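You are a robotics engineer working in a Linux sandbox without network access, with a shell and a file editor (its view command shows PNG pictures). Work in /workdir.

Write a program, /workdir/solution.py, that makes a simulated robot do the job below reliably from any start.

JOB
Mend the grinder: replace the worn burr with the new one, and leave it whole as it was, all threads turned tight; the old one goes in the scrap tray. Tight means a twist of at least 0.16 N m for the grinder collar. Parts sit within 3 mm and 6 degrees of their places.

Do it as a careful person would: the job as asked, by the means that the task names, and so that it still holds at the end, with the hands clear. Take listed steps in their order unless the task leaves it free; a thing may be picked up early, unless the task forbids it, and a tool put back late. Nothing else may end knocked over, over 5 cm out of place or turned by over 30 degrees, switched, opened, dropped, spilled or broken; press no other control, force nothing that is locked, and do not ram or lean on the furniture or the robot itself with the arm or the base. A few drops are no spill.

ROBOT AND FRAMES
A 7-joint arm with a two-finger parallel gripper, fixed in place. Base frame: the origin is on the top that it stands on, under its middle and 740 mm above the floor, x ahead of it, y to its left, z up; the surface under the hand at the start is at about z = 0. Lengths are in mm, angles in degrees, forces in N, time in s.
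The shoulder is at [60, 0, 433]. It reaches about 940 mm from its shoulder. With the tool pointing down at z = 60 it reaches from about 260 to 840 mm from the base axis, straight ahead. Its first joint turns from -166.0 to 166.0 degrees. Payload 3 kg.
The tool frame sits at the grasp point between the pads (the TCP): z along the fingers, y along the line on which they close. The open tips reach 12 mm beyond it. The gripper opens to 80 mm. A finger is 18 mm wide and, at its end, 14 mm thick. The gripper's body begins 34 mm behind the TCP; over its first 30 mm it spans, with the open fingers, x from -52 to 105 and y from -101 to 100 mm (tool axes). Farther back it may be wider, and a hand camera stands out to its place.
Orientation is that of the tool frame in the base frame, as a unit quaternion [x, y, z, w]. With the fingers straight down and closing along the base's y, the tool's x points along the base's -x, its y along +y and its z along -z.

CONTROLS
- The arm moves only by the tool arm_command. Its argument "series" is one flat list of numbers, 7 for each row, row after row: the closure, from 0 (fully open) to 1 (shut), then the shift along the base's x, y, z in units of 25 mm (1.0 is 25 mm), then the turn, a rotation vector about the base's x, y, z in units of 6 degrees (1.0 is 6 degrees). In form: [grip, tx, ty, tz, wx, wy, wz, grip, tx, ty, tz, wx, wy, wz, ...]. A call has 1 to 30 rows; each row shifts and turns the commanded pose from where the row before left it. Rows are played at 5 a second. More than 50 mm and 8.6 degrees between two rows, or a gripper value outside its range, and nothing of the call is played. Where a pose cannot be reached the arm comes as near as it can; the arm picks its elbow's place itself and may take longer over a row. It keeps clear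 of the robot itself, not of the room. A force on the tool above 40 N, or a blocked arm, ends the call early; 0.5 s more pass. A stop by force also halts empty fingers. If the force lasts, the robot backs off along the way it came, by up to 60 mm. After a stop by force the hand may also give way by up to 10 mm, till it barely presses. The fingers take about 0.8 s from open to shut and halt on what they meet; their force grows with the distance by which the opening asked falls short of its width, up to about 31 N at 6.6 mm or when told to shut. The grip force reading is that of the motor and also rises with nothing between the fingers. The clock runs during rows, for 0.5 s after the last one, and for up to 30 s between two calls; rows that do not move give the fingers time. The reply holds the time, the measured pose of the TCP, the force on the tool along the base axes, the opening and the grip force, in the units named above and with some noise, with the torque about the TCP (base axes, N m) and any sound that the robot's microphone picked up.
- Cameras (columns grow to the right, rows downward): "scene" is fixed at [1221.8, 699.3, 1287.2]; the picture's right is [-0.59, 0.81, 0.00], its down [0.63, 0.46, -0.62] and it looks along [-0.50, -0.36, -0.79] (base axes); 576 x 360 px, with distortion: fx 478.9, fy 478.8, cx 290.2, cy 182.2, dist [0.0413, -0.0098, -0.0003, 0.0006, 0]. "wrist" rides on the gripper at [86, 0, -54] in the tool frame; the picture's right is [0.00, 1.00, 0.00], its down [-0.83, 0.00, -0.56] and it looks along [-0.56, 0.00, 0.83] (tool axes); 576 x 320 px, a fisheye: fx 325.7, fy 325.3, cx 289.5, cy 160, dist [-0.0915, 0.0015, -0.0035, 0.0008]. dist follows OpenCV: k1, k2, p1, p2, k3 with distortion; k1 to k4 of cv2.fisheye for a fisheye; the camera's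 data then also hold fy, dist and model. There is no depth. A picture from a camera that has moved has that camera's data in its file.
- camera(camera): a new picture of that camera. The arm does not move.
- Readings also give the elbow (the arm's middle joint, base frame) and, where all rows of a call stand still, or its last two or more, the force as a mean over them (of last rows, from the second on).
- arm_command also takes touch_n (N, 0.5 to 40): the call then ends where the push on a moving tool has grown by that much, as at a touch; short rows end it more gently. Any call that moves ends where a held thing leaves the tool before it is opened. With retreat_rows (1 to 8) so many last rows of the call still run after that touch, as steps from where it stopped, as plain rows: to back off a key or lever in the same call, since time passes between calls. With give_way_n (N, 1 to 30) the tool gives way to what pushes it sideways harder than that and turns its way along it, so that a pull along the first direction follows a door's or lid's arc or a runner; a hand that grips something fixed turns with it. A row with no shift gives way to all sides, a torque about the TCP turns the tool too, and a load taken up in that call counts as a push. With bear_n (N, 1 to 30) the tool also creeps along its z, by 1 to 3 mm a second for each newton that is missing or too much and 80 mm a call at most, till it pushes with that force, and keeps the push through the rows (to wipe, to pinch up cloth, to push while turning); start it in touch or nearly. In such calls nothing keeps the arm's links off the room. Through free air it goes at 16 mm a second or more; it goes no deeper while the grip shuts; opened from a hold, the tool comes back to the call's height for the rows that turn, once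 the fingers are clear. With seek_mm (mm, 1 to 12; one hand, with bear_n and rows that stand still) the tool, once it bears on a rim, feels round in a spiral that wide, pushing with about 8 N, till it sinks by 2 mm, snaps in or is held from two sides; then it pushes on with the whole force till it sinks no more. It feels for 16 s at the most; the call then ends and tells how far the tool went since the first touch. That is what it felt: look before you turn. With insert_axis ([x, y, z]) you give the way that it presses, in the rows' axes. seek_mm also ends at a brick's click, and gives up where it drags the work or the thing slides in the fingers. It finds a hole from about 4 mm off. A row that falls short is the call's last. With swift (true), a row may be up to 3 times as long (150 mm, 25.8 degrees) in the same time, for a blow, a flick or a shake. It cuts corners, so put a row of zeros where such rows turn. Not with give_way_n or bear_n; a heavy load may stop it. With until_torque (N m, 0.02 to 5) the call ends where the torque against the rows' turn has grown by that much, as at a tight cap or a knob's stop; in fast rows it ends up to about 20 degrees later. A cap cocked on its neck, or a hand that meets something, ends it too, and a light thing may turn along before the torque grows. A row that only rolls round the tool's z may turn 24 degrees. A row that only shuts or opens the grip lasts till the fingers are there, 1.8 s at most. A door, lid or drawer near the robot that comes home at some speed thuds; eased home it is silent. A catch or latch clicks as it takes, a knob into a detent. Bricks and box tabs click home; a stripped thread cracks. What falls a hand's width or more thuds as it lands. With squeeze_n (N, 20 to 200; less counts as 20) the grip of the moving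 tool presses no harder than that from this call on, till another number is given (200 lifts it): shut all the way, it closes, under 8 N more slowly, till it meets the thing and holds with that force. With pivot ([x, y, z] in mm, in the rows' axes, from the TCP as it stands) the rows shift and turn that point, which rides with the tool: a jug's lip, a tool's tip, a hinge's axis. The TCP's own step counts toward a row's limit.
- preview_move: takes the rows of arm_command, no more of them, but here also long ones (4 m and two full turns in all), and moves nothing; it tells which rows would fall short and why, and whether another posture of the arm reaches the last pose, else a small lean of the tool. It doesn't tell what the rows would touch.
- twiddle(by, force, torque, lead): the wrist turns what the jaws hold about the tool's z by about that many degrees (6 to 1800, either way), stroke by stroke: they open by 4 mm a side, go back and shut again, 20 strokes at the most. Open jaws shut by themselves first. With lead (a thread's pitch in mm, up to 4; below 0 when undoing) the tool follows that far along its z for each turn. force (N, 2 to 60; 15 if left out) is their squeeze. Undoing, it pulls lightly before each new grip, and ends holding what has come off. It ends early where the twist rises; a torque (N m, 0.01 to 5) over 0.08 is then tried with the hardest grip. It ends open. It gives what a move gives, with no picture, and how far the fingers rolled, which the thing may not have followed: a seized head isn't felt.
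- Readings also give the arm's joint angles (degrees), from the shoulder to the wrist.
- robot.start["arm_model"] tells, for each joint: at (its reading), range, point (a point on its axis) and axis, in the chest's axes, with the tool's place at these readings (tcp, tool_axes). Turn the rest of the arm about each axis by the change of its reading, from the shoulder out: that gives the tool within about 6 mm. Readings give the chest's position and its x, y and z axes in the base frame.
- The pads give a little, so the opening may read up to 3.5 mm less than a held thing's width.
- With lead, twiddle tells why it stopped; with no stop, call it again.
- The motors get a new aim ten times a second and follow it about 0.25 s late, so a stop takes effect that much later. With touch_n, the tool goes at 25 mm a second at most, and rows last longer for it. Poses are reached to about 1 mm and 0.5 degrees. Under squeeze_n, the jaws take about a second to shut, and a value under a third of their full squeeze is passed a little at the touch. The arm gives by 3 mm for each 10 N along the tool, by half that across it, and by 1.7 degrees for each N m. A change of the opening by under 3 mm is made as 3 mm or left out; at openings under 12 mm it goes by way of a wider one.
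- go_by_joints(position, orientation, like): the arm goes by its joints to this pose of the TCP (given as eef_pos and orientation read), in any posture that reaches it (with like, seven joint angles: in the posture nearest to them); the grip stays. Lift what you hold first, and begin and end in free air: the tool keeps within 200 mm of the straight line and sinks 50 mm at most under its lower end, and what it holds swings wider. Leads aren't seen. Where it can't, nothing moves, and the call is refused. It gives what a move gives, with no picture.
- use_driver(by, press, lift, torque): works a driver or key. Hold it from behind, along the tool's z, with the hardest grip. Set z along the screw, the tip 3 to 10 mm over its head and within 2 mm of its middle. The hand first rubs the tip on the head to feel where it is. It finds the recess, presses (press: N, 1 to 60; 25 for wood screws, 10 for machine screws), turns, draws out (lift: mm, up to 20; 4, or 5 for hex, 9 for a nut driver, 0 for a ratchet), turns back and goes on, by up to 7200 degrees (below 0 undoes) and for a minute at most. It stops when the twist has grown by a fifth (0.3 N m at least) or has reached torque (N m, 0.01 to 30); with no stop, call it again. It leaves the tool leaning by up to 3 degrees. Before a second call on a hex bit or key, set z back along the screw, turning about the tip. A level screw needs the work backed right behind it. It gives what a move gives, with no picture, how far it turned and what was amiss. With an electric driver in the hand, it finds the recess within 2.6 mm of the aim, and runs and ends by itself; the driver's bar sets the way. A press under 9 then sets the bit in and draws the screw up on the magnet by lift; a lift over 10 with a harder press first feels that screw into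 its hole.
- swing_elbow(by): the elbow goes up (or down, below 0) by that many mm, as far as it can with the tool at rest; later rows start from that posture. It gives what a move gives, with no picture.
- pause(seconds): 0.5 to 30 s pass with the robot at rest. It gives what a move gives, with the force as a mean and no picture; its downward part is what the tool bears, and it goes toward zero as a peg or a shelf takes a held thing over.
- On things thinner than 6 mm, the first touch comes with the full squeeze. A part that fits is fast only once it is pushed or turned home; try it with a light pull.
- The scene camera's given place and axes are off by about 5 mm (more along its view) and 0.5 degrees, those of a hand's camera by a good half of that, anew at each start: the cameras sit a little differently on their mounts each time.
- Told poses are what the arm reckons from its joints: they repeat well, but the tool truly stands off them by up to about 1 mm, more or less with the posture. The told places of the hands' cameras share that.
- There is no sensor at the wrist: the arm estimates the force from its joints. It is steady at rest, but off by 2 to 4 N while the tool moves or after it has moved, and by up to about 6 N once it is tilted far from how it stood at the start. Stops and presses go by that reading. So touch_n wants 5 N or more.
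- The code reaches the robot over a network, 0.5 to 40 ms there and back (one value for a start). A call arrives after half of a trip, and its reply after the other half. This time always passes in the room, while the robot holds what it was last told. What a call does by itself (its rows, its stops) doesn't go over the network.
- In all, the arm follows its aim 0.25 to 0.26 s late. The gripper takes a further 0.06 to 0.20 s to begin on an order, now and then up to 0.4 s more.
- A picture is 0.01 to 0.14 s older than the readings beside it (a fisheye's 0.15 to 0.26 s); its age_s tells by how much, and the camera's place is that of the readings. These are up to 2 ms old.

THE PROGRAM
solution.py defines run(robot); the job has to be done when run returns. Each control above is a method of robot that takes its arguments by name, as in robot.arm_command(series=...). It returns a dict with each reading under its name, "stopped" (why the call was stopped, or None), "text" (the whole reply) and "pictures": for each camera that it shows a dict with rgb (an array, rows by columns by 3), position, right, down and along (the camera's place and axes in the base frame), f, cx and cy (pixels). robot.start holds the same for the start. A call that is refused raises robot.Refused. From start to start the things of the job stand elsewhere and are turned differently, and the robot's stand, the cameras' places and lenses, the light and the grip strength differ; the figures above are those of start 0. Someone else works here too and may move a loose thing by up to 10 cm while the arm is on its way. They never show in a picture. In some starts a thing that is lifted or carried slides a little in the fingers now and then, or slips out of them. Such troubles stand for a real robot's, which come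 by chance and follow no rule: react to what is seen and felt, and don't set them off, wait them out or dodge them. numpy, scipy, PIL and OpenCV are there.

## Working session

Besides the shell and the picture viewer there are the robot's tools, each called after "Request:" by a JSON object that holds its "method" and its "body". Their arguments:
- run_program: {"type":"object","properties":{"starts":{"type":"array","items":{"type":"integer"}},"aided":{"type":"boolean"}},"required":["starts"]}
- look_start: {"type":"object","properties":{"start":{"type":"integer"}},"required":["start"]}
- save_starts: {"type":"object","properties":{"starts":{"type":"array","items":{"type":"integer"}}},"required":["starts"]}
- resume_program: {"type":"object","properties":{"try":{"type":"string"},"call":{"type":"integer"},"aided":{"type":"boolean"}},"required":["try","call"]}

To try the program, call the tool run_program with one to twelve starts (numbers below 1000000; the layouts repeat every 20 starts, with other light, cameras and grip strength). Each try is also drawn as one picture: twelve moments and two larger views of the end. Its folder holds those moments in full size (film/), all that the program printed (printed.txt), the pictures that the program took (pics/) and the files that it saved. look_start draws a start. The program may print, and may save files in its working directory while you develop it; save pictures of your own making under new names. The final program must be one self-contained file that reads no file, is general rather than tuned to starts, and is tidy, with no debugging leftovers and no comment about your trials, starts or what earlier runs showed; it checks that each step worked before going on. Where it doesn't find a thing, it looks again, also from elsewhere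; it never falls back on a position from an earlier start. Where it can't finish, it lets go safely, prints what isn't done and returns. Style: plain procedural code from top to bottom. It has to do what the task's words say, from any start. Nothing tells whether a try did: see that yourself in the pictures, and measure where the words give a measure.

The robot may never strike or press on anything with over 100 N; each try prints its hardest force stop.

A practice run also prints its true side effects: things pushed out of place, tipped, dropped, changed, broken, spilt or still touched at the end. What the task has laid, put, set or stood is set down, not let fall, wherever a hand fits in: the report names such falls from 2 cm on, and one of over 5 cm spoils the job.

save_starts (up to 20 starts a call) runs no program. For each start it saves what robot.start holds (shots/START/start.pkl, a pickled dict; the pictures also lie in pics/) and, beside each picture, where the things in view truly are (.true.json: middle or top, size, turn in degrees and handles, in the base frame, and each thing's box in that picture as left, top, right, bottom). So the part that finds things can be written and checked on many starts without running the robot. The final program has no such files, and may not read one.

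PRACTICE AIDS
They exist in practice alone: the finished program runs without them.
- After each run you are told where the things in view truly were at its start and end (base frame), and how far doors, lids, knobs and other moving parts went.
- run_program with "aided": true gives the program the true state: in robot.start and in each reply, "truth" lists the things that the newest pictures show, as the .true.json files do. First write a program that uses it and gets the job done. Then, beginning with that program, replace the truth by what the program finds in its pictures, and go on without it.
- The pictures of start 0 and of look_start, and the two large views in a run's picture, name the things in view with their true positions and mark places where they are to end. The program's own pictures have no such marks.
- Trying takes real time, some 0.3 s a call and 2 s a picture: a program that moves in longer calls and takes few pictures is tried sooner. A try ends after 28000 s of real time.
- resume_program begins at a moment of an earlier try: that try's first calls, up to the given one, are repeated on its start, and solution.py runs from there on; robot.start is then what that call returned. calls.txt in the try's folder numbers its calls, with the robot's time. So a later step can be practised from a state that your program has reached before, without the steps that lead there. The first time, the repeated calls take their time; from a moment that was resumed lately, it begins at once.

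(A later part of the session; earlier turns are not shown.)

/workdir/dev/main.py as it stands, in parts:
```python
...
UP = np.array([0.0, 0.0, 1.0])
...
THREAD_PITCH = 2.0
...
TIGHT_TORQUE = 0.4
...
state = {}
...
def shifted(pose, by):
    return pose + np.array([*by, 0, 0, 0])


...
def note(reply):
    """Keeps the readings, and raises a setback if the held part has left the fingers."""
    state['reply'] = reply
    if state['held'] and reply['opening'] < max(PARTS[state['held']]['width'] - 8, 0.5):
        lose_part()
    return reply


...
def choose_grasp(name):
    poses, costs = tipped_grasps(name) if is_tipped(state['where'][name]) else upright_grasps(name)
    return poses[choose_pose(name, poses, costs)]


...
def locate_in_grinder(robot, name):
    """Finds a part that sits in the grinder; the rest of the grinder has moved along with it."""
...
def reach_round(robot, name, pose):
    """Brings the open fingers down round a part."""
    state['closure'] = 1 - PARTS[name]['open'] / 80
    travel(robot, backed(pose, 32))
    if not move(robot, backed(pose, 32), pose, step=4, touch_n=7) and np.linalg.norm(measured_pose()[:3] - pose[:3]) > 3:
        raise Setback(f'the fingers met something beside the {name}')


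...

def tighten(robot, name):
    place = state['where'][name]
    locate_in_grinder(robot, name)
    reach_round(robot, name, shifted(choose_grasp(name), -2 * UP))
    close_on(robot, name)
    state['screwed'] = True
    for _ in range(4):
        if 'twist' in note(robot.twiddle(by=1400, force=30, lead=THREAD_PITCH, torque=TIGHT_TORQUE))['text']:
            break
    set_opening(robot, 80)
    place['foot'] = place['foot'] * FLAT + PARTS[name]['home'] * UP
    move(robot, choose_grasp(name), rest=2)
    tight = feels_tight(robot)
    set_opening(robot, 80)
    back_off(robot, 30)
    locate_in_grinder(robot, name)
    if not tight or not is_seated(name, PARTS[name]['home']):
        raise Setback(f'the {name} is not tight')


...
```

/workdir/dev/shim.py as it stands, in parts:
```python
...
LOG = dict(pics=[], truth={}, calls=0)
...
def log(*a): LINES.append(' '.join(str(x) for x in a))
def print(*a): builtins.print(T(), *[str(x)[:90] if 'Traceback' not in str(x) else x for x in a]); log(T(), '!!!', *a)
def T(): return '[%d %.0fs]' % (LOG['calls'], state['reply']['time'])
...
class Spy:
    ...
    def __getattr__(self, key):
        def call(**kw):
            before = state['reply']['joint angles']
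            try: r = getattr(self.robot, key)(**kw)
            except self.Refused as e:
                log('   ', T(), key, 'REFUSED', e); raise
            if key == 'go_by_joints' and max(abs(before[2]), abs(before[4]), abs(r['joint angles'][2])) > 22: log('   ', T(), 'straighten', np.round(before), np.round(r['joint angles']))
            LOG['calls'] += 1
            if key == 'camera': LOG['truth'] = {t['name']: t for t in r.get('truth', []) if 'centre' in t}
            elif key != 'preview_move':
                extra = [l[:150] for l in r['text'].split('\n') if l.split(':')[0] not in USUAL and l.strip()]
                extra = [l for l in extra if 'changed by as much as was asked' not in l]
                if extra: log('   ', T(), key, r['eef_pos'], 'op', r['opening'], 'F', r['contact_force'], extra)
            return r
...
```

Request:
{"method": "run_program", "body": {"starts": [251,252,253,254,255,256,257,258,259,260]}}

```text
start 251: the program ran to its end; ended at 857 s after 437 calls; force stops 0; side effects: none; picture: runs/083_start251/film.png
truly, at the start (base frame, mm): new burr middle [589.0, 270.0, 12.0], turned 38.0 degrees; bean hopper middle [420.0, 210.0, 187.0], turned -180.0 degrees; hopper lid middle [420.0, 210.0, 239.0], turned -180.0 degrees; grinder collar middle [420.0, 210.0, 133.0], turned -180.0 degrees; scrap tray top [190.0, 270.0, 4.0], turned -180.0 degrees
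truly, at the end (base frame, mm): bean hopper middle [420.0, 209.0, 187.0], turned -179.0 degrees; hopper lid middle [420.0, 210.0, 239.0], turned 180.0 degrees; grinder collar middle [420.0, 210.0, 133.0], turned 137.0 degrees; worn burr middle [193.0, 283.0, 16.0], turned -10.0 degrees; scrap tray top [190.0, 270.0, 4.0], turned -180.0 degrees; grinder body middle [420.0, 238.0, 64.0], turned 180.0 degrees
the ring slipped out of the fingers; trying again
the fingers did not close on the ring; trying again
the new burr slipped out of the fingers; trying again
The grinder is mended.

start 252: the program ran to its end; ended at 600 s after 322 calls; force stops 0; side effects: none; picture: runs/083_start252/film.png
truly, at the start (base frame, mm): new burr middle [349.0, 44.0, 12.0], turned -84.0 degrees; bean hopper middle [480.0, 90.0, 187.0], turned 0.0 degrees; hopper lid middle [480.0, 90.0, 239.0], turned 0.0 degrees; grinder collar middle [480.0, 90.0, 133.0], turned 0.0 degrees; scrap tray top [710.0, 30.0, 4.0], turned 0.0 degrees
truly, at the end (base frame, mm): bean hopper middle [480.0, 90.0, 187.0], turned 2.0 degrees; hopper lid middle [480.0, 90.0, 239.0], turned 0.0 degrees; grinder collar middle [480.0, 90.0, 133.0], turned -42.0 degrees; worn burr middle [713.0, 31.0, 16.0], turned 6.0 degrees; scrap tray top [710.0, 30.0, 4.0], turned 0.0 degrees; grinder body middle [480.0, 62.0, 64.0], turned 0.0 degrees
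The grinder is mended.

start 253: the program ran to its end; ended at 834 s after 436 calls; force stops 0; side effects: none; picture: runs/083_start253/film.png
truly, at the start (base frame, mm): new burr middle [186.0, 285.0, 12.0], turned 27.0 degrees; bean hopper middle [311.0, 368.0, 187.0], turned 45.0 degrees; hopper lid middle [311.0, 368.0, 239.0], turned 45.0 degrees; grinder collar middle [311.0, 368.0, 133.0], turned 45.0 degrees; scrap tray top [516.0, 488.0, 4.0], turned 45.0 degrees; leaflet middle [-24.0, 478.0, 133.0], turned 54.0 degrees
truly, at the end (base frame, mm): bean hopper middle [311.0, 367.0, 187.0], turned 46.0 degrees; hopper lid middle [311.0, 368.0, 239.0], turned 98.0 degrees; grinder collar middle [311.0, 368.0, 133.0], turned 4.0 degrees; worn burr middle [517.0, 491.0, 16.0], turned 52.0 degrees; scrap tray top [516.0, 488.0, 4.0], turned 45.0 degrees; grinder body middle [330.0, 348.0, 64.0], turned 45.0 degrees
the new burr slipped out of the fingers; trying again
the lid slipped out of the fingers; trying again
The grinder is mended.

start 254: the program ran to its end; ended at 627 s after 332 calls; force stops 0; side effects: none; picture: runs/083_start254/film.png
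truly, at the start (base frame, mm): new burr middle [536.0, 279.0, 12.0], turned -58.0 degrees; bean hopper middle [420.0, 210.0, 187.0], turned -180.0 degrees; hopper lid middle [420.0, 210.0, 239.0], turned -180.0 degrees; grinder collar middle [420.0, 210.0, 133.0], turned -180.0 degrees; scrap tray top [190.0, 270.0, 4.0], turned -180.0 degrees; grinder body middle [420.0, 238.0, 64.0], turned -180.0 degrees
truly, at the end (base frame, mm): bean hopper middle [420.0, 210.0, 187.0], turned -178.0 degrees; hopper lid middle [420.0, 210.0, 239.0], turned -179.0 degrees; grinder collar middle [420.0, 210.0, 133.0], turned 125.0 degrees; worn burr middle [190.0, 281.0, 16.0], turned -10.0 degrees; scrap tray top [190.0, 270.0, 4.0], turned -180.0 degrees; grinder body middle [420.0, 238.0, 64.0], turned 180.0 degrees
The grinder is mended.

start 255: the program ran to its end; ended at 646 s after 341 calls; force stops 0; side effects: none; picture: runs/083_start255/film.png
truly, at the start (base frame, mm): new burr middle [160.0, -173.0, 12.0], turned 43.0 degrees; bean hopper middle [403.0, -276.0, 187.0], turned -45.0 degrees; hopper lid middle [403.0, -276.0, 239.0], turned -45.0 degrees; grinder collar middle [403.0, -276.0, 133.0], turned -45.0 degrees; scrap tray top [523.0, -481.0, 4.0], turned -45.0 degrees; grinder body middle [384.0, -295.0, 64.0], turned -45.0 degrees
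truly, at the end (base frame, mm): bean hopper middle [403.0, -275.0, 187.0], turned -43.0 degrees; hopper lid middle [404.0, -276.0, 239.0], turned -45.0 degrees; grinder collar middle [403.0, -276.0, 133.0], turned -85.0 degrees; worn burr middle [526.0, -481.0, 16.0], turned -37.0 degrees; scrap tray top [523.0, -481.0, 4.0], turned -45.0 degrees; grinder body middle [383.0, -295.0, 64.0], turned -45.0 degrees
The grinder is mended.

start 256: the program ran to its end; ended at 596 s after 329 calls; force stops 0; side effects: none; picture: runs/083_start256/film.png
truly, at the start (base frame, mm): new burr middle [282.0, 252.0, 12.0], turned 25.0 degrees; bean hopper middle [276.0, 403.0, 187.0], turned 45.0 degrees; hopper lid middle [276.0, 403.0, 239.0], turned 45.0 degrees; grinder collar middle [276.0, 403.0, 133.0], turned 45.0 degrees; scrap tray top [481.0, 523.0, 4.0], turned 45.0 degrees; leaflet middle [-147.0, 518.0, 133.0], turned 45.0 degrees
truly, at the end (base frame, mm): bean hopper middle [275.0, 402.0, 187.0], turned 46.0 degrees; hopper lid middle [275.0, 402.0, 239.0], turned 45.0 degrees; grinder collar middle [276.0, 403.0, 133.0], turned 5.0 degrees; worn burr middle [482.0, 528.0, 16.0], turned 50.0 degrees; scrap tray top [481.0, 524.0, 4.0], turned 45.0 degrees; grinder body middle [295.0, 383.0, 64.0], turned 45.0 degrees
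The grinder is mended.

start 257: the program ran to its end; ended at 767 s after 404 calls; force stops 0; side effects: none; picture: runs/083_start257/film.png
truly, at the start (base frame, mm): new burr middle [232.0, 706.0, 12.0], turned 39.0 degrees; bean hopper middle [219.0, 445.0, 187.0], turned -135.0 degrees; hopper lid middle [219.0, 445.0, 239.0], turned -135.0 degrees; grinder collar middle [219.0, 445.0, 133.0], turned -135.0 degrees; scrap tray top [14.0, 325.0, 4.0], turned -135.0 degrees
truly, at the end (base frame, mm): bean hopper middle [219.0, 445.0, 187.0], turned -133.0 degrees; hopper lid middle [219.0, 446.0, 239.0], turned -135.0 degrees; grinder collar middle [219.0, 445.0, 133.0], turned -176.0 degrees; worn burr middle [11.0, 327.0, 16.0], turned 25.0 degrees; scrap tray top [14.0, 325.0, 4.0], turned -135.0 degrees; grinder body middle [200.0, 465.0, 64.0], turned -135.0 degrees
the fingers did not close on the new burr; trying again
The grinder is mended.

start 258: the program ran to its end; ended at 621 s after 332 calls; force stops 0; side effects: none; picture: runs/083_start258/film.png
truly, at the start (base frame, mm): new burr middle [287.0, 137.0, 12.0], turned -27.0 degrees; bean hopper middle [480.0, 90.0, 187.0], turned 0.0 degrees; hopper lid middle [480.0, 90.0, 239.0], turned 0.0 degrees; grinder collar middle [480.0, 90.0, 133.0], turned 0.0 degrees; scrap tray top [710.0, 30.0, 4.0], turned 0.0 degrees; grinder body middle [480.0, 62.0, 64.0], turned 0.0 degrees
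truly, at the end (base frame, mm): bean hopper middle [479.0, 90.0, 187.0], turned 1.0 degrees; hopper lid middle [480.0, 90.0, 239.0], turned 0.0 degrees; grinder collar middle [480.0, 90.0, 133.0], turned -40.0 degrees; worn burr middle [713.0, 31.0, 16.0], turned 6.0 degrees; scrap tray top [710.0, 30.0, 4.0], turned 0.0 degrees; grinder body middle [480.0, 62.0, 64.0], turned 0.0 degrees
The grinder is mended.

start 259: the program ran to its end; ended at 584 s after 315 calls; force stops 0; side effects: none; picture: runs/083_start259/film.png
truly, at the start (base frame, mm): new burr middle [290.0, 205.0, 12.0], turned 84.0 degrees; bean hopper middle [276.0, 403.0, 187.0], turned 45.0 degrees; hopper lid middle [276.0, 403.0, 239.0], turned 45.0 degrees; grinder collar middle [276.0, 403.0, 133.0], turned 45.0 degrees; scrap tray top [481.0, 523.0, 4.0], turned 45.0 degrees; leaflet middle [-168.0, 387.0, 133.0], turned 37.0 degrees; grinder body middle [295.0, 384.0, 64.0], turned 45.0 degrees
truly, at the end (base frame, mm): bean hopper middle [275.0, 402.0, 187.0], turned 48.0 degrees; hopper lid middle [275.0, 403.0, 239.0], turned 46.0 degrees; grinder collar middle [276.0, 403.0, 133.0], turned 5.0 degrees; worn burr middle [482.0, 527.0, 16.0], turned 50.0 degrees; scrap tray top [481.0, 523.0, 4.0], turned 45.0 degrees; grinder body middle [295.0, 383.0, 64.0], turned 44.0 degrees
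The grinder is mended.

start 260: the program ran to its end; ended at 913 s after 484 calls; force stops 0; side effects: none; picture: runs/083_start260/film.png
truly, at the start (base frame, mm): new burr middle [598.0, 260.0, 12.0], turned 89.0 degrees; bean hopper middle [470.0, 160.0, 187.0], turned -180.0 degrees; hopper lid middle [470.0, 160.0, 239.0], turned -180.0 degrees; grinder collar middle [470.0, 160.0, 133.0], turned -180.0 degrees; scrap tray top [240.0, 220.0, 4.0], turned -180.0 degrees
truly, at the end (base frame, mm): bean hopper middle [469.0, 160.0, 187.0], turned -178.0 degrees; hopper lid middle [470.0, 161.0, 239.0], turned 179.0 degrees; grinder collar middle [470.0, 160.0, 133.0], turned 125.0 degrees; worn burr middle [250.0, 218.0, 16.0], turned -19.0 degrees; scrap tray top [240.0, 220.0, 4.0], turned -180.0 degrees; grinder body middle [470.0, 188.0, 64.0], turned 180.0 degrees
the new burr slipped out of the fingers; trying again
the fingers did not close on the new burr; trying again
the new burr slipped out of the fingers; trying again
The grinder is mended.
```

```bash
cd /workdir && grep -n "twiddle\|pause" runs/082_start247/calls.txt; awk '$1>=255 && $1<=345' runs/082_start247/calls.txt | awk '{printf "%s:%s:%s ", $1,$2,$4}'; cat > solution.py <<'EOF'
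def run(robot):
    print(robot.start['text'])
    for s in (1, 5):
        r = robot.pause(seconds=s)
        print('after', s, r['ft_torque'], r['orientation'], r['opening'])
EOF
```

```text
260:260 469.6 s twiddle
261:261 488.8 s twiddle
262:262 509.7 s twiddle
263:263 531.5 s twiddle
267:267 541.6 s pause
325:325 656.0 s twiddle
329:329 663.9 s pause
255:419.6:camera 256:421.0:arm_command 257:422.0:arm_command 258:424.3:arm_command 259:425.9:arm_command 260:469.6:twiddle 261:488.8:twiddle 262:509.7:twiddle 263:531.5:twiddle 264:532.6:arm_command 265:539.0:arm_command 266:540.6:arm_command 267:541.6:pause 268:542.7:arm_command 269:543.9:arm_command 270:545.0:arm_command 271:546.1:arm_command 272:547.2:arm_command 273:548.4:arm_command 274:549.5:arm_command 275:550.6:arm_command 276:551.7:arm_command 277:552.9:arm_command 278:554.0:arm_command 279:555.1:arm_command 280:556.2:arm_command 281:557.4:arm_command 282:558.5:arm_command 283:559.6:arm_command 284:560.7:arm_command 285:561.9:arm_command 286:563.0:arm_command 287:564.1:arm_command 288:565.2:arm_command 289:566.4:arm_command 290:567.5:arm_command 291:568.6:arm_command 292:569.7:arm_command 293:570.9:arm_command 294:572.0:arm_command 295:573.1:arm_command 296:574.2:arm_command 297:575.4:arm_command 298:576.5:arm_command 299:577.6:arm_command 300:578.8:arm_command 301:579.9:arm_command 302:581.0:arm_command 303:582.1:arm_command 304:583.2:arm_command 305:584.4:arm_command 306:585.5:arm_command 307:586.6:arm_command 308:587.8:arm_command 309:589.1:arm_command 310:590.4:arm_command 311:591.7:go_by_joints 312:593.1:go_by_joints 313:594.5:go_by_joints 314:595.9:go_by_joints 315:596.8:arm_command 316:596.8:camera 317:598.4:arm_command 318:599.3:arm_command 319:600.2:arm_command 320:600.2:camera 321:601.8:arm_command 322:602.7:arm_command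 323:605.0:arm_command 324:606.6:arm_command 325:656.0:twiddle 326:656.9:arm_command 327:661.2:arm_command 328:662.9:arm_command 329:663.9:pause 330:665.0:arm_command 331:666.1:arm_command 332:667.3:arm_command 333:668.4:arm_command 334:669.5:arm_command 335:670.6:arm_command 336:671.8:arm_command 337:673.1:arm_command 338:674.3:arm_command 339:675.3:go_by_joints 340:676.2:arm_command 341:676.2:camera 342:677.4:arm_command 343:678.3:arm_command 344:678.3:camera 345:682.1:arm_command 
```

```bash
cd /workdir && cat solution.py && md5sum dev/main.py dev/main_v56.py && ls runs | tail -3
```

```text
def run(robot):
    print(robot.start['text'])
    for s in (1, 5):
        r = robot.pause(seconds=s)
        print('after', s, r['ft_torque'], r['orientation'], r['opening'])
143d116f4b40368a494aca77d9363773  dev/main.py
143d116f4b40368a494aca77d9363773  dev/main_v56.py
083_start258
083_start259
083_start260
```

Request:
{"method": "resume_program", "body": {"try": "082_start247", "call": 260}}

```text
start 247: the program ran to its end; ended at 477 s after 2 calls; force stops 0; side effects: mill collar is still touched; picture: runs/084_start247/film.png
truly, at the start (base frame, mm): new burr middle [335.0, 203.0, 12.0], turned -146.0 degrees; bean hopper middle [311.0, 368.0, 187.0], turned 45.0 degrees; hopper lid middle [311.0, 368.0, 239.0], turned 45.0 degrees; grinder collar middle [311.0, 368.0, 133.0], turned 45.0 degrees; scrap tray top [516.0, 488.0, 4.0], turned 45.0 degrees; leaflet middle [-3.0, 467.0, 133.0], turned 34.0 degrees
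truly, at the end (base frame, mm): pressure ring middle [312.0, 367.0, 132.0], turned 46.0 degrees; bean hopper middle [121.0, 337.0, 44.0], turned 55.0 degrees; hopper lid middle [401.0, 637.0, 15.0], turned 36.0 degrees; grinder collar middle [311.0, 368.0, 137.0], turned -7.0 degrees; worn burr middle [516.0, 491.0, 16.0], turned 52.0 degrees; scrap tray top [516.0, 488.0, 4.0], turned 45.0 degrees; grinder body middle [330.0, 348.0, 64.0], turned 45.0 degrees; scrap tray middle [516.0, 488.0, 14.0], turned 45.0 degrees; leaflet middle [-3.0, 467.0, 133.0], turned 34.0 degrees
time: 469.6
eef_pos: [311.0, 366.7, 149.4]
orientation: [0.837, 0.548, 0.0, 0.003]
contact_force: [-1.2, -1.0, -0.4]
ft_torque: [-0.04, -0.17, 0.04]
opening: 57.6
finger_force: 26.0
joint angles: [134.1, 56.1, -68.5, 139.4, 79.9, 51.4, 118.6]
elbow: [-78.9, 254.0, 583.9]
chest position: [-0.2, 0.0, 432.9]
chest axes: [[1.0, 0.0, 0.0], [0.0, 1.0, 0.0], [0.0, 0.0, 1.0]]
fingers rolled: 370.0
strokes: 9
stopped: the arm has no room for the strokes
after 1 [-0.05, -0.15, 0.04] [0.837, 0.548, 0.0, 0.003] 57.6
after 5 [-0.04, -0.15, 0.05] [0.837, 0.548, 0.0, 0.003] 57.6
```

Request:
{"method": "resume_program", "body": {"try": "082_start247", "call": 336}}

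```text
start 247: the program ran to its end; ended at 679 s after 2 calls; force stops 0; side effects: none; picture: runs/085_start247/film.png
truly, at the start (base frame, mm): new burr middle [335.0, 203.0, 12.0], turned -146.0 degrees; bean hopper middle [311.0, 368.0, 187.0], turned 45.0 degrees; hopper lid middle [311.0, 368.0, 239.0], turned 45.0 degrees; grinder collar middle [311.0, 368.0, 133.0], turned 45.0 degrees; scrap tray top [516.0, 488.0, 4.0], turned 45.0 degrees; leaflet middle [-3.0, 467.0, 133.0], turned 34.0 degrees
truly, at the end (base frame, mm): pressure ring middle [312.0, 367.0, 132.0], turned 45.0 degrees; bean hopper middle [121.0, 337.0, 44.0], turned 55.0 degrees; hopper lid middle [401.0, 637.0, 15.0], turned 36.0 degrees; grinder collar middle [311.0, 368.0, 133.0], turned -26.0 degrees; worn burr middle [516.0, 491.0, 16.0], turned 52.0 degrees; scrap tray top [516.0, 488.0, 4.0], turned 45.0 degrees; grinder body middle [330.0, 348.0, 64.0], turned 45.0 degrees; scrap tray middle [516.0, 488.0, 14.0], turned 45.0 degrees; leaflet middle [-3.0, 467.0, 133.0], turned 34.0 degrees
time: 671.8
eef_pos: [311.0, 367.5, 148.0]
orientation: [0.753, -0.658, 0.002, -0.001]
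contact_force: [-1.4, -1.0, -0.8]
mean force: [-1.27, -1.15, -0.83]
ft_torque: [0.07, -0.32, 0.0]
opening: 80.1
finger_force: 0.1
joint angles: [46.0, 19.0, 7.8, 146.4, -10.9, 14.9, -33.8]
elbow: [177.0, 137.0, 705.0]
joints allow a turn about the tool's z of: [210.0, -210.0]
chest position: [-0.2, 0.0, 432.9]
chest axes: [[1.0, 0.0, 0.0], [0.0, 1.0, 0.0], [0.0, 0.0, 1.0]]
after 1 [0.08, -0.31, 0.0] [0.753, -0.658, 0.002, -0.001] 80.1
after 5 [0.06, -0.33, 0.0] [0.753, -0.658, 0.002, -0.001] 80.1
```

```bash
cd /workdir && cp solution.py dev/probe_text.py && cp dev/main_v56.py solution.py && md5sum solution.py
```

```text
143d116f4b40368a494aca77d9363773  solution.py
```

```bash
cd /workdir && cp dev/probe_text.py solution.py && grep -h "twiddle" runs/*/log.txt | sed -E "s/.*'fingers rolled: ([-0-9.]+)', 'strokes: ([0-9]+)'(.*)/\2 \3/" | sort | uniq -c | sort -rn | head -20; for d in runs/0[5-8]*_start*; do n=$(grep -c twiddle $d/calls.txt 2>/dev/null); [ "${n:-0}" -gt 1 ] && echo $d $n; done
```

```text
    122 8 , 'stopped: the twist at the wrist rose to the torque asked for']
     22 7 ]
     22 2 , 'stopped: the twist at the wrist rose to the torque asked for']
runs/052_start157 2
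runs/052_start160 2
runs/052_start162 2
runs/052_start163 2
runs/055_start177 2
runs/056_start184 2
runs/060_start2023 2
runs/060_start2083 2
runs/060_start2117 2
runs/067_start183 2
runs/067_start2057 2
runs/067_start3043 2
runs/067_start3143 2
runs/067_start3217 2
runs/067_start3223 2
runs/067_start3237 2
runs/067_start3243 2
runs/067_start3343 2
runs/067_start3557 2
runs/068_start197 2
runs/068_start200 2
runs/069_start203 2
runs/078_start217 2
runs/078_start219 2
runs/078_start220 2
runs/081_start223 2
runs/081_start237 2
runs/082_start243 2
runs/082_start247 5
runs/083_start254 2
runs/083_start257 2
runs/083_start260 2
runs/085_start247 5
```

Request:
{"method": "resume_program", "body": {"try": "082_start247", "call": 259}}

```text
start 247: the program ran to its end; ended at 433 s after 2 calls; force stops 0; side effects: mill collar is still touched; picture: runs/086_start247/film.png
truly, at the start (base frame, mm): new burr middle [335.0, 203.0, 12.0], turned -146.0 degrees; bean hopper middle [311.0, 368.0, 187.0], turned 45.0 degrees; hopper lid middle [311.0, 368.0, 239.0], turned 45.0 degrees; grinder collar middle [311.0, 368.0, 133.0], turned 45.0 degrees; scrap tray top [516.0, 488.0, 4.0], turned 45.0 degrees; leaflet middle [-3.0, 467.0, 133.0], turned 34.0 degrees
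truly, at the end (base frame, mm): bean hopper middle [121.0, 337.0, 44.0], turned 55.0 degrees; hopper lid middle [401.0, 637.0, 15.0], turned 36.0 degrees; grinder collar middle [311.0, 368.0, 139.0], turned 6.0 degrees; worn burr middle [516.0, 491.0, 16.0], turned 52.0 degrees; scrap tray top [516.0, 488.0, 4.0], turned 45.0 degrees; grinder body middle [330.0, 348.0, 64.0], turned 45.0 degrees; scrap tray middle [516.0, 488.0, 14.0], turned 45.0 degrees; leaflet middle [-3.0, 467.0, 133.0], turned 34.0 degrees
time: 425.9
eef_pos: [311.4, 367.8, 152.3]
orientation: [0.771, -0.637, -0.003, -0.001]
contact_force: [0.1, -1.3, 2.2]
mean force: [0.16, -1.31, 2.16]
ft_torque: [-0.03, -0.08, 0.07]
opening: 57.9
finger_force: 25.6
joint angles: [57.5, 18.0, -1.4, 146.7, 2.6, 15.1, -47.2]
elbow: [156.0, 148.0, 708.0]
joints allow a turn about the tool's z of: [210.0, -210.0]
chest position: [-0.2, 0.0, 432.9]
chest axes: [[1.0, 0.0, 0.0], [0.0, 1.0, 0.0], [0.0, 0.0, 1.0]]
after 1 [-0.04, -0.07, 0.06] [0.771, -0.637, -0.003, -0.001] 57.9
after 5 [-0.03, -0.07, 0.06] [0.771, -0.637, -0.003, -0.001] 57.9
```

Request:
{"method": "resume_program", "body": {"try": "082_start247", "call": 263}}

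```text
start 247: the program ran to its end; ended at 539 s after 2 calls; force stops 0; side effects: mill collar is still touched; picture: runs/087_start247/film.png
truly, at the start (base frame, mm): new burr middle [335.0, 203.0, 12.0], turned -146.0 degrees; bean hopper middle [311.0, 368.0, 187.0], turned 45.0 degrees; hopper lid middle [311.0, 368.0, 239.0], turned 45.0 degrees; grinder collar middle [311.0, 368.0, 133.0], turned 45.0 degrees; scrap tray top [516.0, 488.0, 4.0], turned 45.0 degrees; leaflet middle [-3.0, 467.0, 133.0], turned 34.0 degrees
truly, at the end (base frame, mm): pressure ring middle [312.0, 367.0, 132.0], turned 46.0 degrees; bean hopper middle [121.0, 337.0, 44.0], turned 55.0 degrees; hopper lid middle [401.0, 637.0, 15.0], turned 36.0 degrees; grinder collar middle [311.0, 368.0, 137.0], turned -7.0 degrees; worn burr middle [516.0, 491.0, 16.0], turned 52.0 degrees; scrap tray top [516.0, 488.0, 4.0], turned 45.0 degrees; grinder body middle [330.0, 348.0, 64.0], turned 45.0 degrees; scrap tray middle [516.0, 488.0, 14.0], turned 45.0 degrees; leaflet middle [-3.0, 467.0, 133.0], turned 34.0 degrees
time: 531.5
eef_pos: [310.9, 366.6, 148.7]
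orientation: [0.838, 0.546, -0.001, 0.002]
contact_force: [-1.0, -0.7, 0.1]
ft_torque: [-0.07, -0.31, 0.0]
opening: 57.6
finger_force: 26.0
joint angles: [134.4, 57.0, -68.8, 139.3, 80.6, 52.3, 118.6]
elbow: [-81.9, 255.0, 579.9]
chest position: [-0.2, 0.0, 432.9]
chest axes: [[1.0, 0.0, 0.0], [0.0, 1.0, 0.0], [0.0, 0.0, 1.0]]
fingers rolled: 0.0
strokes: 3
stopped: the arm has no room for the strokes
after 1 [-0.08, -0.3, 0.01] [0.838, 0.546, -0.001, 0.002] 57.6
after 5 [-0.08, -0.3, 0.02] [0.838, 0.546, -0.001, 0.002] 57.6
```

Request:
{"method": "resume_program", "body": {"try": "082_start247", "call": 335}}

```text
start 247: the program ran to its end; ended at 678 s after 2 calls; force stops 0; side effects: mill collar is still touched; picture: runs/088_start247/film.png
truly, at the start (base frame, mm): new burr middle [335.0, 203.0, 12.0], turned -146.0 degrees; bean hopper middle [311.0, 368.0, 187.0], turned 45.0 degrees; hopper lid middle [311.0, 368.0, 239.0], turned 45.0 degrees; grinder collar middle [311.0, 368.0, 133.0], turned 45.0 degrees; scrap tray top [516.0, 488.0, 4.0], turned 45.0 degrees; leaflet middle [-3.0, 467.0, 133.0], turned 34.0 degrees
truly, at the end (base frame, mm): pressure ring middle [312.0, 367.0, 132.0], turned 45.0 degrees; bean hopper middle [121.0, 337.0, 44.0], turned 55.0 degrees; hopper lid middle [401.0, 637.0, 15.0], turned 36.0 degrees; grinder collar middle [311.0, 368.0, 133.0], turned -26.0 degrees; worn burr middle [516.0, 491.0, 16.0], turned 52.0 degrees; scrap tray top [516.0, 488.0, 4.0], turned 45.0 degrees; grinder body middle [330.0, 348.0, 64.0], turned 45.0 degrees; scrap tray middle [516.0, 488.0, 14.0], turned 45.0 degrees; leaflet middle [-3.0, 467.0, 133.0], turned 34.0 degrees
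time: 670.6
eef_pos: [311.0, 367.6, 148.0]
orientation: [0.759, -0.651, 0.002, -0.001]
contact_force: [-1.0, -1.5, -0.8]
mean force: [-0.92, -1.55, -0.88]
ft_torque: [0.01, -0.24, 0.55]
opening: 57.0
finger_force: 25.5
joint angles: [45.7, 19.0, 8.0, 146.4, -11.2, 14.9, -34.7]
elbow: [178.0, 137.0, 705.0]
joints allow a turn about the tool's z of: [210.0, -210.0]
chest position: [-0.2, 0.0, 432.9]
chest axes: [[1.0, 0.0, 0.0], [0.0, 1.0, 0.0], [0.0, 0.0, 1.0]]
after 1 [0.0, -0.26, 0.57] [0.758, -0.652, 0.002, -0.002] 57.0
after 5 [-0.01, -0.3, 0.47] [0.758, -0.653, 0.003, -0.001] 57.0
```

```bash
cd /workdir && cp dev/main_v56.py solution.py && md5sum solution.py
```

```text
143d116f4b40368a494aca77d9363773  solution.py
```

```bash
cd /workdir && grep -h "twiddle" runs/0[5-8]*/log.txt | sed -E "s/.*'fingers rolled: ([-0-9.]+)', 'strokes: ([0-9]+)'.*/\2:\1/" | sort -n | tr '\n' ' '; cat > solution.py <<'EOF'
import numpy as np
def show(tag, r):
    q = r['orientation']
    print(tag, 't', r['time'], 'yaw %.0f' % np.degrees(2 * np.arctan2(-q[0], q[1])), r['eef_pos'], r['joint angles'], 'op', r['opening'], 'stopped:', r['stopped'],
          [l for l in r['text'].split('\n') if l.startswith(('fingers', 'strokes', 'stopped', 'heard', 'joints allow', 'hardest'))])
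def run(robot):
    print(robot.start.get('arm_model', {}).get('range'))
    show('start', robot.start)
    for by in (100, 200, 400):
        show('by %d' % by, robot.twiddle(by=by, force=30, lead=2, torque=0.4))
EOF
```

```text
2:1.0 2:1.0 2:1.0 2:1.0 2:1.0 2:1.0 2:1.0 2:1.0 2:12.0 2:2.0 7:1080.0 7:1080.0 7:1080.0 7:1080.0 7:1080.0 7:1080.0 7:1080.0 7:1080.0 7:1090.0 7:1090.0 8:1041.0 8:1041.0 8:1041.0 8:1041.0 8:1042.0 8:1042.0 8:1042.0 8:1042.0 8:1042.0 8:1042.0 8:1042.0 8:1042.0 8:1042.0 8:1042.0 8:1042.0 8:1042.0 8:1042.0 8:1042.0 8:1042.0 8:1042.0 8:1042.0 8:1042.0 8:1042.0 8:1042.0 8:1042.0 8:1042.0 8:1042.0 8:1042.0 8:1042.0 8:1042.0 8:1042.0 8:1042.0 8:1042.0 8:1042.0 8:1042.0 8:1042.0 8:1042.0 8:1042.0 8:1042.0 8:1042.0 8:1042.0 8:1042.0 8:1042.0 8:1042.0 8:1042.0 8:1043.0 8:1043.0 
```

Request:
{"method": "resume_program", "body": {"try": "082_start247", "call": 259}}

```text
start 247: the program ran to its end; ended at 480 s after 3 calls; force stops 0; side effects: none; picture: runs/089_start247/film.png
truly, at the start (base frame, mm): new burr middle [335.0, 203.0, 12.0], turned -146.0 degrees; bean hopper middle [311.0, 368.0, 187.0], turned 45.0 degrees; hopper lid middle [311.0, 368.0, 239.0], turned 45.0 degrees; grinder collar middle [311.0, 368.0, 133.0], turned 45.0 degrees; scrap tray top [516.0, 488.0, 4.0], turned 45.0 degrees; leaflet middle [-3.0, 467.0, 133.0], turned 34.0 degrees
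truly, at the end (base frame, mm): pressure ring middle [312.0, 367.0, 132.0], turned 46.0 degrees; bean hopper middle [121.0, 337.0, 44.0], turned 55.0 degrees; hopper lid middle [401.0, 637.0, 15.0], turned 36.0 degrees; grinder collar middle [311.0, 368.0, 135.0], turned 25.0 degrees; worn burr middle [516.0, 491.0, 16.0], turned 52.0 degrees; scrap tray top [516.0, 488.0, 4.0], turned 45.0 degrees; grinder body middle [330.0, 348.0, 64.0], turned 45.0 degrees; scrap tray middle [516.0, 488.0, 14.0], turned 45.0 degrees; leaflet middle [-3.0, 467.0, 133.0], turned 34.0 degrees
[[-164.0, 164.0], [-99.0, 99.0], [-164.0, 164.0], [6.0, 174.0], [-164.0, 164.0], [-33.0, 179.0], [-209.0, 119.0]]
start t 425.9 yaw -259 [311.4, 367.8, 152.3] [57.5, 18.0, -1.4, 146.7, 2.6, 15.1, -47.2] op 57.9 stopped: None ["joints allow a turn about the tool's z of: [210.0, -210.0]"]
by 100 t 433.1 yaw 1 [311.1, 367.8, 152.0] [69.1, 18.5, -10.9, 146.4, 13.0, 15.6, 45.5] op 72.8 stopped: None ['fingers rolled: 100.0', 'strokes: 2']
by 200 t 450.9 yaw -19 [310.8, 367.8, 151.2] [68.6, 18.7, -10.5, 146.5, 12.6, 15.3, 65.8] op 72.8 stopped: None ['fingers rolled: 200.0', 'strokes: 3']
by 400 t 479.6 yaw -60 [311.0, 367.2, 149.2] [78.0, 19.9, -18.1, 145.9, 22.4, 16.0, 98.9] op 72.6 stopped: None ['fingers rolled: 400.0', 'strokes: 3']
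```

```bash
cd /workdir && python3 - <<'EOF'
s = open('solution.py').read()
s = s[:s.index("    for by in")] + """    robot.arm_command(series=[0,0,0,0,0,0,0])
    show('back', robot.arm_command(series=[0,0,0,0,0,0,100/13/6]*13+[0]*7))
    robot.arm_command(series=[1,0,0,0,0,0,0])
    for _ in range(3):
        r = robot.twiddle(by=1400, force=30, lead=2, torque=0.4)
        show('by 1400', r)
        if 'stopped' in r['text']:
            break
"""
open('solution.py', 'w').write(s)
open('dev/probe_twiddle.py', 'w').write(s)
EOF
```

```text
(no output)
```

Request:
{"method": "resume_program", "body": {"try": "082_start247", "call": 259}}

```text
start 247: the program ran to its end; ended at 505 s after 4 calls; force stops 0; side effects: none; picture: runs/090_start247/film.png
truly, at the start (base frame, mm): new burr middle [335.0, 203.0, 12.0], turned -146.0 degrees; bean hopper middle [311.0, 368.0, 187.0], turned 45.0 degrees; hopper lid middle [311.0, 368.0, 239.0], turned 45.0 degrees; grinder collar middle [311.0, 368.0, 133.0], turned 45.0 degrees; scrap tray top [516.0, 488.0, 4.0], turned 45.0 degrees; leaflet middle [-3.0, 467.0, 133.0], turned 34.0 degrees
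truly, at the end (base frame, mm): pressure ring middle [312.0, 367.0, 132.0], turned 45.0 degrees; bean hopper middle [121.0, 337.0, 44.0], turned 55.0 degrees; hopper lid middle [401.0, 637.0, 15.0], turned 36.0 degrees; grinder collar middle [311.0, 368.0, 133.0], turned -9.0 degrees; worn burr middle [516.0, 491.0, 16.0], turned 52.0 degrees; scrap tray top [516.0, 488.0, 4.0], turned 45.0 degrees; grinder body middle [330.0, 348.0, 64.0], turned 44.0 degrees; scrap tray middle [516.0, 488.0, 14.0], turned 45.0 degrees; leaflet middle [-3.0, 467.0, 133.0], turned 34.0 degrees
[[-164.0, 164.0], [-99.0, 99.0], [-164.0, 164.0], [6.0, 174.0], [-164.0, 164.0], [-33.0, 179.0], [-209.0, 119.0]]
start t 425.9 yaw -259 [311.4, 367.8, 152.3] [57.5, 18.0, -1.4, 146.7, 2.6, 15.1, -47.2] op 57.9 stopped: None ["joints allow a turn about the tool's z of: [210.0, -210.0]"]
back t 430.4 yaw -159 [311.6, 367.9, 152.5] [34.8, 19.2, 17.2, 145.8, -19.5, 17.0, -131.0] op 79.9 stopped: None ["joints allow a turn about the tool's z of: [310.0, -110.0]"]
by 1400 t 504.6 yaw 47 [310.1, 366.9, 146.6] [55.3, 19.0, 0.3, 146.3, -0.1, 15.1, 8.6] op 72.8 stopped: the twist at the wrist rose to the torque asked for ['fingers rolled: 1101.0', 'strokes: 8', 'stopped: the twist at the wrist rose to the torque asked for']
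```

```bash
cd /workdir && cp dev/main_v56.py solution.py && md5sum solution.py
```

```text
143d116f4b40368a494aca77d9363773  solution.py
```

```bash
cd /workdir/dev && python3 - <<'EOF'
s = open('main.py').read()
def rep(old, new):
    global s
    assert s.count(old) == 1, old
    s = s.replace(old, new)
rep("""def tighten(robot, name):
    place = state['where'][name]
    locate_in_grinder(robot, name)
    reach_round(robot, name, shifted(choose_grasp(name), -2 * UP))
""", '''def tighten(robot, name):
    """Screws the collar down. The wrist begins turned back, so that its strokes stay clear of the joint's limit."""
    place = state['where'][name]
    locate_in_grinder(robot, name)
    reach_round(robot, name, choose_grasp(name) + [0, 0, -2, 90, 0, 0])
''')
rep("""        if 'twist' in note(robot.twiddle(by=1400, force=30, lead=THREAD_PITCH, torque=TIGHT_TORQUE))['text']:
""", """        if note(robot.twiddle(by=1400, force=30, lead=THREAD_PITCH, torque=TIGHT_TORQUE))['stopped']:
""")
open('main.py', 'w').write(s)
t = open('shim.py').read()
t = t.replace("""            LOG['calls'] += 1
""", """            if key == 'twiddle': log('   ', T(), 'wrist before', np.round(before), 'after', np.round(r['joint angles']))
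            if key == 'pause': log('   ', T(), 'slack', r['ft_torque'])
            LOG['calls'] += 1
""")
open('shim.py', 'w').write(t)
EOF
cp main.py main_v57.py && python3 unused.py && cat main.py shim.py > ../solution.py && python3 -m py_compile ../solution.py
```

```text
unused global run
longest line 143 over 130: 18 lines 1443
```

Request:
{"method": "run_program", "body": {"starts": [247,261,262,263,266,268,269,270,271,273,277,280]}}

```text
start 247: the program ran to its end; ended at 600 s after 324 calls; force stops 0; side effects: none; picture: runs/091_start247/film.png
truly, at the start (base frame, mm): new burr middle [335.0, 203.0, 12.0], turned -146.0 degrees; bean hopper middle [311.0, 368.0, 187.0], turned 45.0 degrees; hopper lid middle [311.0, 368.0, 239.0], turned 45.0 degrees; grinder collar middle [311.0, 368.0, 133.0], turned 45.0 degrees; scrap tray top [516.0, 488.0, 4.0], turned 45.0 degrees; leaflet middle [-3.0, 467.0, 133.0], turned 34.0 degrees
truly, at the end (base frame, mm): bean hopper middle [311.0, 367.0, 187.0], turned 47.0 degrees; hopper lid middle [311.0, 368.0, 239.0], turned 46.0 degrees; grinder collar middle [311.0, 368.0, 133.0], turned 4.0 degrees; worn burr middle [517.0, 492.0, 16.0], turned 51.0 degrees; scrap tray top [516.0, 488.0, 4.0], turned 45.0 degrees; grinder body middle [330.0, 348.0, 64.0], turned 44.0 degrees
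[323 597s] The grinder is mended.
[324 600s] real 733 s, cpu 35

start 261: the program ran to its end; ended at 598 s after 324 calls; force stops 0; side effects: none; picture: runs/091_start261/film.png
truly, at the start (base frame, mm): new burr middle [269.0, 221.0, 12.0], turned -95.0 degrees; bean hopper middle [276.0, 403.0, 187.0], turned 45.0 degrees; hopper lid middle [276.0, 403.0, 239.0], turned 45.0 degrees; grinder collar middle [276.0, 403.0, 133.0], turned 45.0 degrees; scrap tray top [481.0, 523.0, 4.0], turned 45.0 degrees
truly, at the end (base frame, mm): bean hopper middle [276.0, 403.0, 187.0], turned 48.0 degrees; hopper lid middle [277.0, 404.0, 239.0], turned 45.0 degrees; grinder collar middle [276.0, 403.0, 133.0], turned -11.0 degrees; worn burr middle [481.0, 527.0, 16.0], turned 49.0 degrees; scrap tray top [481.0, 524.0, 4.0], turned 45.0 degrees; grinder body middle [295.0, 383.0, 64.0], turned 44.0 degrees; leaflet middle [-2.0, 464.0, 133.0], turned 45.0 degrees
[323 595s] The grinder is mended.
[324 598s] real 731 s, cpu 36

start 262: the program ran to its end; ended at 804 s after 399 calls; force stops 0; side effects: none; picture: runs/091_start262/film.png
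truly, at the start (base frame, mm): new burr middle [181.0, -229.0, 12.0], turned -10.0 degrees; bean hopper middle [403.0, -276.0, 187.0], turned -45.0 degrees; hopper lid middle [403.0, -276.0, 239.0], turned -45.0 degrees; grinder collar middle [403.0, -276.0, 133.0], turned -45.0 degrees; scrap tray top [523.0, -481.0, 4.0], turned -45.0 degrees; grinder body middle [384.0, -295.0, 64.0], turned -45.0 degrees
truly, at the end (base frame, mm): bean hopper middle [402.0, -275.0, 187.0], turned -43.0 degrees; hopper lid middle [403.0, -276.0, 239.0], turned -45.0 degrees; grinder collar middle [403.0, -275.0, 133.0], turned -87.0 degrees; worn burr middle [527.0, -482.0, 16.0], turned -37.0 degrees; scrap tray top [523.0, -481.0, 4.0], turned -45.0 degrees; grinder body middle [383.0, -294.0, 64.0], turned -46.0 degrees
[194 351s] the new burr slipped out of the fingers; trying again
[398 800s] The grinder is mended.
[399 804s] real 997 s, cpu 95

start 263: the program ran to its end; ended at 790 s after 417 calls; force stops 0; side effects: none; picture: runs/091_start263/film.png
truly, at the start (base frame, mm): new burr middle [321.0, 740.0, 12.0], turned 119.0 degrees; bean hopper middle [219.0, 445.0, 187.0], turned -135.0 degrees; hopper lid middle [219.0, 445.0, 239.0], turned -135.0 degrees; grinder collar middle [219.0, 445.0, 133.0], turned -135.0 degrees; scrap tray top [14.0, 325.0, 4.0], turned -135.0 degrees; leaflet middle [537.0, 436.0, 133.0], turned -120.0 degrees
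truly, at the end (base frame, mm): bean hopper middle [219.0, 446.0, 187.0], turned -132.0 degrees; hopper lid middle [219.0, 447.0, 239.0], turned -137.0 degrees; grinder collar middle [219.0, 446.0, 133.0], turned -177.0 degrees; worn burr middle [11.0, 327.0, 16.0], turned 24.0 degrees; scrap tray top [14.0, 325.0, 4.0], turned -135.0 degrees; grinder body middle [200.0, 465.0, 64.0], turned -135.0 degrees
[186 324s] the worn burr slipped out of the fingers; trying again
[416 786s] The grinder is mended.
[417 790s] real 976 s, cpu 66

start 266: the program ran to its end; ended at 603 s after 320 calls; force stops 0; side effects: none; picture: runs/091_start266/film.png
truly, at the start (base frame, mm): new burr middle [287.0, 216.0, 12.0], turned -83.0 degrees; bean hopper middle [311.0, 368.0, 187.0], turned 45.0 degrees; hopper lid middle [311.0, 368.0, 239.0], turned 45.0 degrees; grinder collar middle [311.0, 368.0, 133.0], turned 45.0 degrees; scrap tray top [516.0, 488.0, 4.0], turned 45.0 degrees; leaflet middle [-50.0, 418.0, 133.0], turned 39.0 degrees
truly, at the end (base frame, mm): bean hopper middle [311.0, 367.0, 187.0], turned 48.0 degrees; hopper lid middle [311.0, 368.0, 239.0], turned 45.0 degrees; grinder collar middle [311.0, 368.0, 133.0], turned 4.0 degrees; worn burr middle [515.0, 492.0, 16.0], turned 52.0 degrees; scrap tray top [516.0, 488.0, 4.0], turned 45.0 degrees; grinder body middle [330.0, 348.0, 64.0], turned 44.0 degrees
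[319 599s] The grinder is mended.
[320 603s] real 724 s, cpu 33

start 268: the program ran to its end; ended at 628 s after 337 calls; force stops 0; side effects: none; picture: runs/091_start268/film.png
truly, at the start (base frame, mm): new burr middle [347.0, 76.0, 12.0], turned -59.0 degrees; bean hopper middle [480.0, 90.0, 187.0], turned 0.0 degrees; hopper lid middle [480.0, 90.0, 239.0], turned 0.0 degrees; grinder collar middle [480.0, 90.0, 133.0], turned 0.0 degrees; scrap tray top [710.0, 30.0, 4.0], turned 0.0 degrees; leaflet middle [130.0, 363.0, 133.0], turned 4.0 degrees
truly, at the end (base frame, mm): bean hopper middle [479.0, 90.0, 187.0], turned 1.0 degrees; hopper lid middle [480.0, 89.0, 239.0], turned 1.0 degrees; grinder collar middle [480.0, 90.0, 133.0], turned -41.0 degrees; worn burr middle [712.0, 31.0, 16.0], turned 6.0 degrees; scrap tray top [710.0, 30.0, 4.0], turned 0.0 degrees; grinder body middle [479.0, 62.0, 64.0], turned -1.0 degrees
[336 624s] The grinder is mended.
[337 628s] real 767 s, cpu 37

start 269: the program ran to its end; ended at 625 s after 332 calls; force stops 0; side effects: none; picture: runs/091_start269/film.png
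truly, at the start (base frame, mm): new burr middle [724.0, -279.0, 12.0], turned 70.0 degrees; bean hopper middle [445.0, -219.0, 187.0], turned 135.0 degrees; hopper lid middle [445.0, -219.0, 239.0], turned 135.0 degrees; grinder collar middle [445.0, -219.0, 133.0], turned 135.0 degrees; scrap tray top [325.0, -14.0, 4.0], turned 135.0 degrees; grinder body middle [465.0, -200.0, 64.0], turned 135.0 degrees
truly, at the end (base frame, mm): bean hopper middle [445.0, -219.0, 187.0], turned 137.0 degrees; hopper lid middle [445.0, -219.0, 239.0], turned 136.0 degrees; grinder collar middle [445.0, -219.0, 133.0], turned 93.0 degrees; worn burr middle [318.0, -13.0, 16.0], turned 146.0 degrees; scrap tray top [325.0, -14.0, 4.0], turned 135.0 degrees; grinder body middle [465.0, -200.0, 64.0], turned 134.0 degrees
[331 621s] The grinder is mended.
[332 625s] real 756 s, cpu 36

start 270: the program ran to its end; ended at 639 s after 336 calls; force stops 0; side effects: none; picture: runs/091_start270/film.png
truly, at the start (base frame, mm): new burr middle [279.0, -33.0, 12.0], turned -158.0 degrees; bean hopper middle [430.0, 90.0, 187.0], turned 0.0 degrees; hopper lid middle [430.0, 90.0, 239.0], turned 0.0 degrees; grinder collar middle [430.0, 90.0, 133.0], turned 0.0 degrees; scrap tray top [660.0, 30.0, 4.0], turned 0.0 degrees; grinder body middle [430.0, 62.0, 64.0], turned 0.0 degrees
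truly, at the end (base frame, mm): bean hopper middle [428.0, 90.0, 187.0], turned 2.0 degrees; hopper lid middle [429.0, 90.0, 239.0], turned 0.0 degrees; grinder collar middle [429.0, 90.0, 133.0], turned -56.0 degrees; worn burr middle [663.0, 30.0, 16.0], turned 5.0 degrees; scrap tray top [660.0, 30.0, 4.0], turned 0.0 degrees; grinder body middle [428.0, 63.0, 64.0], turned -2.0 degrees
[335 636s] The grinder is mended.
[336 639s] real 776 s, cpu 39

start 271: the program ran to its end; ended at 671 s after 352 calls; force stops 0; side effects: none; picture: runs/091_start271/film.png
truly, at the start (base frame, mm): new burr middle [589.0, 270.0, 12.0], turned 38.0 degrees; bean hopper middle [420.0, 210.0, 187.0], turned -180.0 degrees; hopper lid middle [420.0, 210.0, 239.0], turned -180.0 degrees; grinder collar middle [420.0, 210.0, 133.0], turned -180.0 degrees; scrap tray top [190.0, 270.0, 4.0], turned -180.0 degrees; grinder body middle [420.0, 238.0, 64.0], turned -180.0 degrees; scrap tray middle [190.0, 270.0, 14.0], turned -180.0 degrees
truly, at the end (base frame, mm): bean hopper middle [420.0, 210.0, 187.0], turned -178.0 degrees; hopper lid middle [421.0, 210.0, 239.0], turned 180.0 degrees; grinder collar middle [420.0, 210.0, 133.0], turned 140.0 degrees; worn burr middle [189.0, 279.0, 16.0], turned -10.0 degrees; scrap tray top [190.0, 270.0, 4.0], turned -180.0 degrees; grinder body middle [420.0, 238.0, 64.0], turned 180.0 degrees
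[221 390s] the hand did not get through; trying again
[232 407s] the hand did not get through; trying again
[351 668s] The grinder is mended.
[352 671s] real 801 s, cpu 42

start 273: the program ran to its end; ended at 647 s after 339 calls; force stops 0; side effects: none; picture: runs/091_start273/film.png
truly, at the start (base frame, mm): new burr middle [186.0, 285.0, 12.0], turned 27.0 degrees; bean hopper middle [311.0, 368.0, 187.0], turned 45.0 degrees; hopper lid middle [311.0, 368.0, 239.0], turned 45.0 degrees; grinder collar middle [311.0, 368.0, 133.0], turned 45.0 degrees; scrap tray top [516.0, 488.0, 4.0], turned 45.0 degrees; grinder body middle [330.0, 348.0, 64.0], turned 45.0 degrees
truly, at the end (base frame, mm): bean hopper middle [311.0, 367.0, 187.0], turned 46.0 degrees; hopper lid middle [311.0, 368.0, 239.0], turned 45.0 degrees; grinder collar middle [311.0, 368.0, 133.0], turned 3.0 degrees; worn burr middle [516.0, 492.0, 16.0], turned 52.0 degrees; scrap tray top [516.0, 488.0, 4.0], turned 45.0 degrees; grinder body middle [330.0, 348.0, 64.0], turned 44.0 degrees
[338 644s] The grinder is mended.
[339 647s] real 800 s, cpu 38

start 277: the program ran to its end; ended at 670 s after 357 calls; force stops 0; side effects: none; picture: runs/091_start277/film.png
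truly, at the start (base frame, mm): new burr middle [232.0, 706.0, 12.0], turned 39.0 degrees; bean hopper middle [219.0, 445.0, 187.0], turned -135.0 degrees; hopper lid middle [219.0, 445.0, 239.0], turned -135.0 degrees; grinder collar middle [219.0, 445.0, 133.0], turned -135.0 degrees; scrap tray top [14.0, 325.0, 4.0], turned -135.0 degrees; grinder body middle [200.0, 465.0, 64.0], turned -135.0 degrees; leaflet middle [560.0, 426.0, 133.0], turned -116.0 degrees
truly, at the end (base frame, mm): bean hopper middle [219.0, 445.0, 187.0], turned -133.0 degrees; hopper lid middle [219.0, 445.0, 239.0], turned -135.0 degrees; grinder collar middle [219.0, 446.0, 133.0], turned -175.0 degrees; worn burr middle [12.0, 326.0, 16.0], turned 27.0 degrees; scrap tray top [14.0, 325.0, 4.0], turned -135.0 degrees; grinder body middle [200.0, 465.0, 64.0], turned -135.0 degrees
[356 666s] The grinder is mended.
[357 670s] real 806 s, cpu 53

start 280: the program ran to its end; ended at 701 s after 360 calls; force stops 0; side effects: none; picture: runs/091_start280/film.png
truly, at the start (base frame, mm): new burr middle [598.0, 260.0, 12.0], turned 89.0 degrees; bean hopper middle [470.0, 160.0, 187.0], turned -180.0 degrees; hopper lid middle [470.0, 160.0, 239.0], turned -180.0 degrees; grinder collar middle [470.0, 160.0, 133.0], turned -180.0 degrees; scrap tray top [240.0, 220.0, 4.0], turned -180.0 degrees
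truly, at the end (base frame, mm): bean hopper middle [470.0, 161.0, 187.0], turned -178.0 degrees; hopper lid middle [471.0, 162.0, 239.0], turned 180.0 degrees; grinder collar middle [470.0, 160.0, 133.0], turned 140.0 degrees; worn burr middle [249.0, 219.0, 16.0], turned -17.0 degrees; scrap tray top [240.0, 220.0, 4.0], turned -180.0 degrees; grinder body middle [470.0, 188.0, 64.0], turned 179.0 degrees
[359 697s] The grinder is mended.
[360 701s] real 864 s, cpu 70
```

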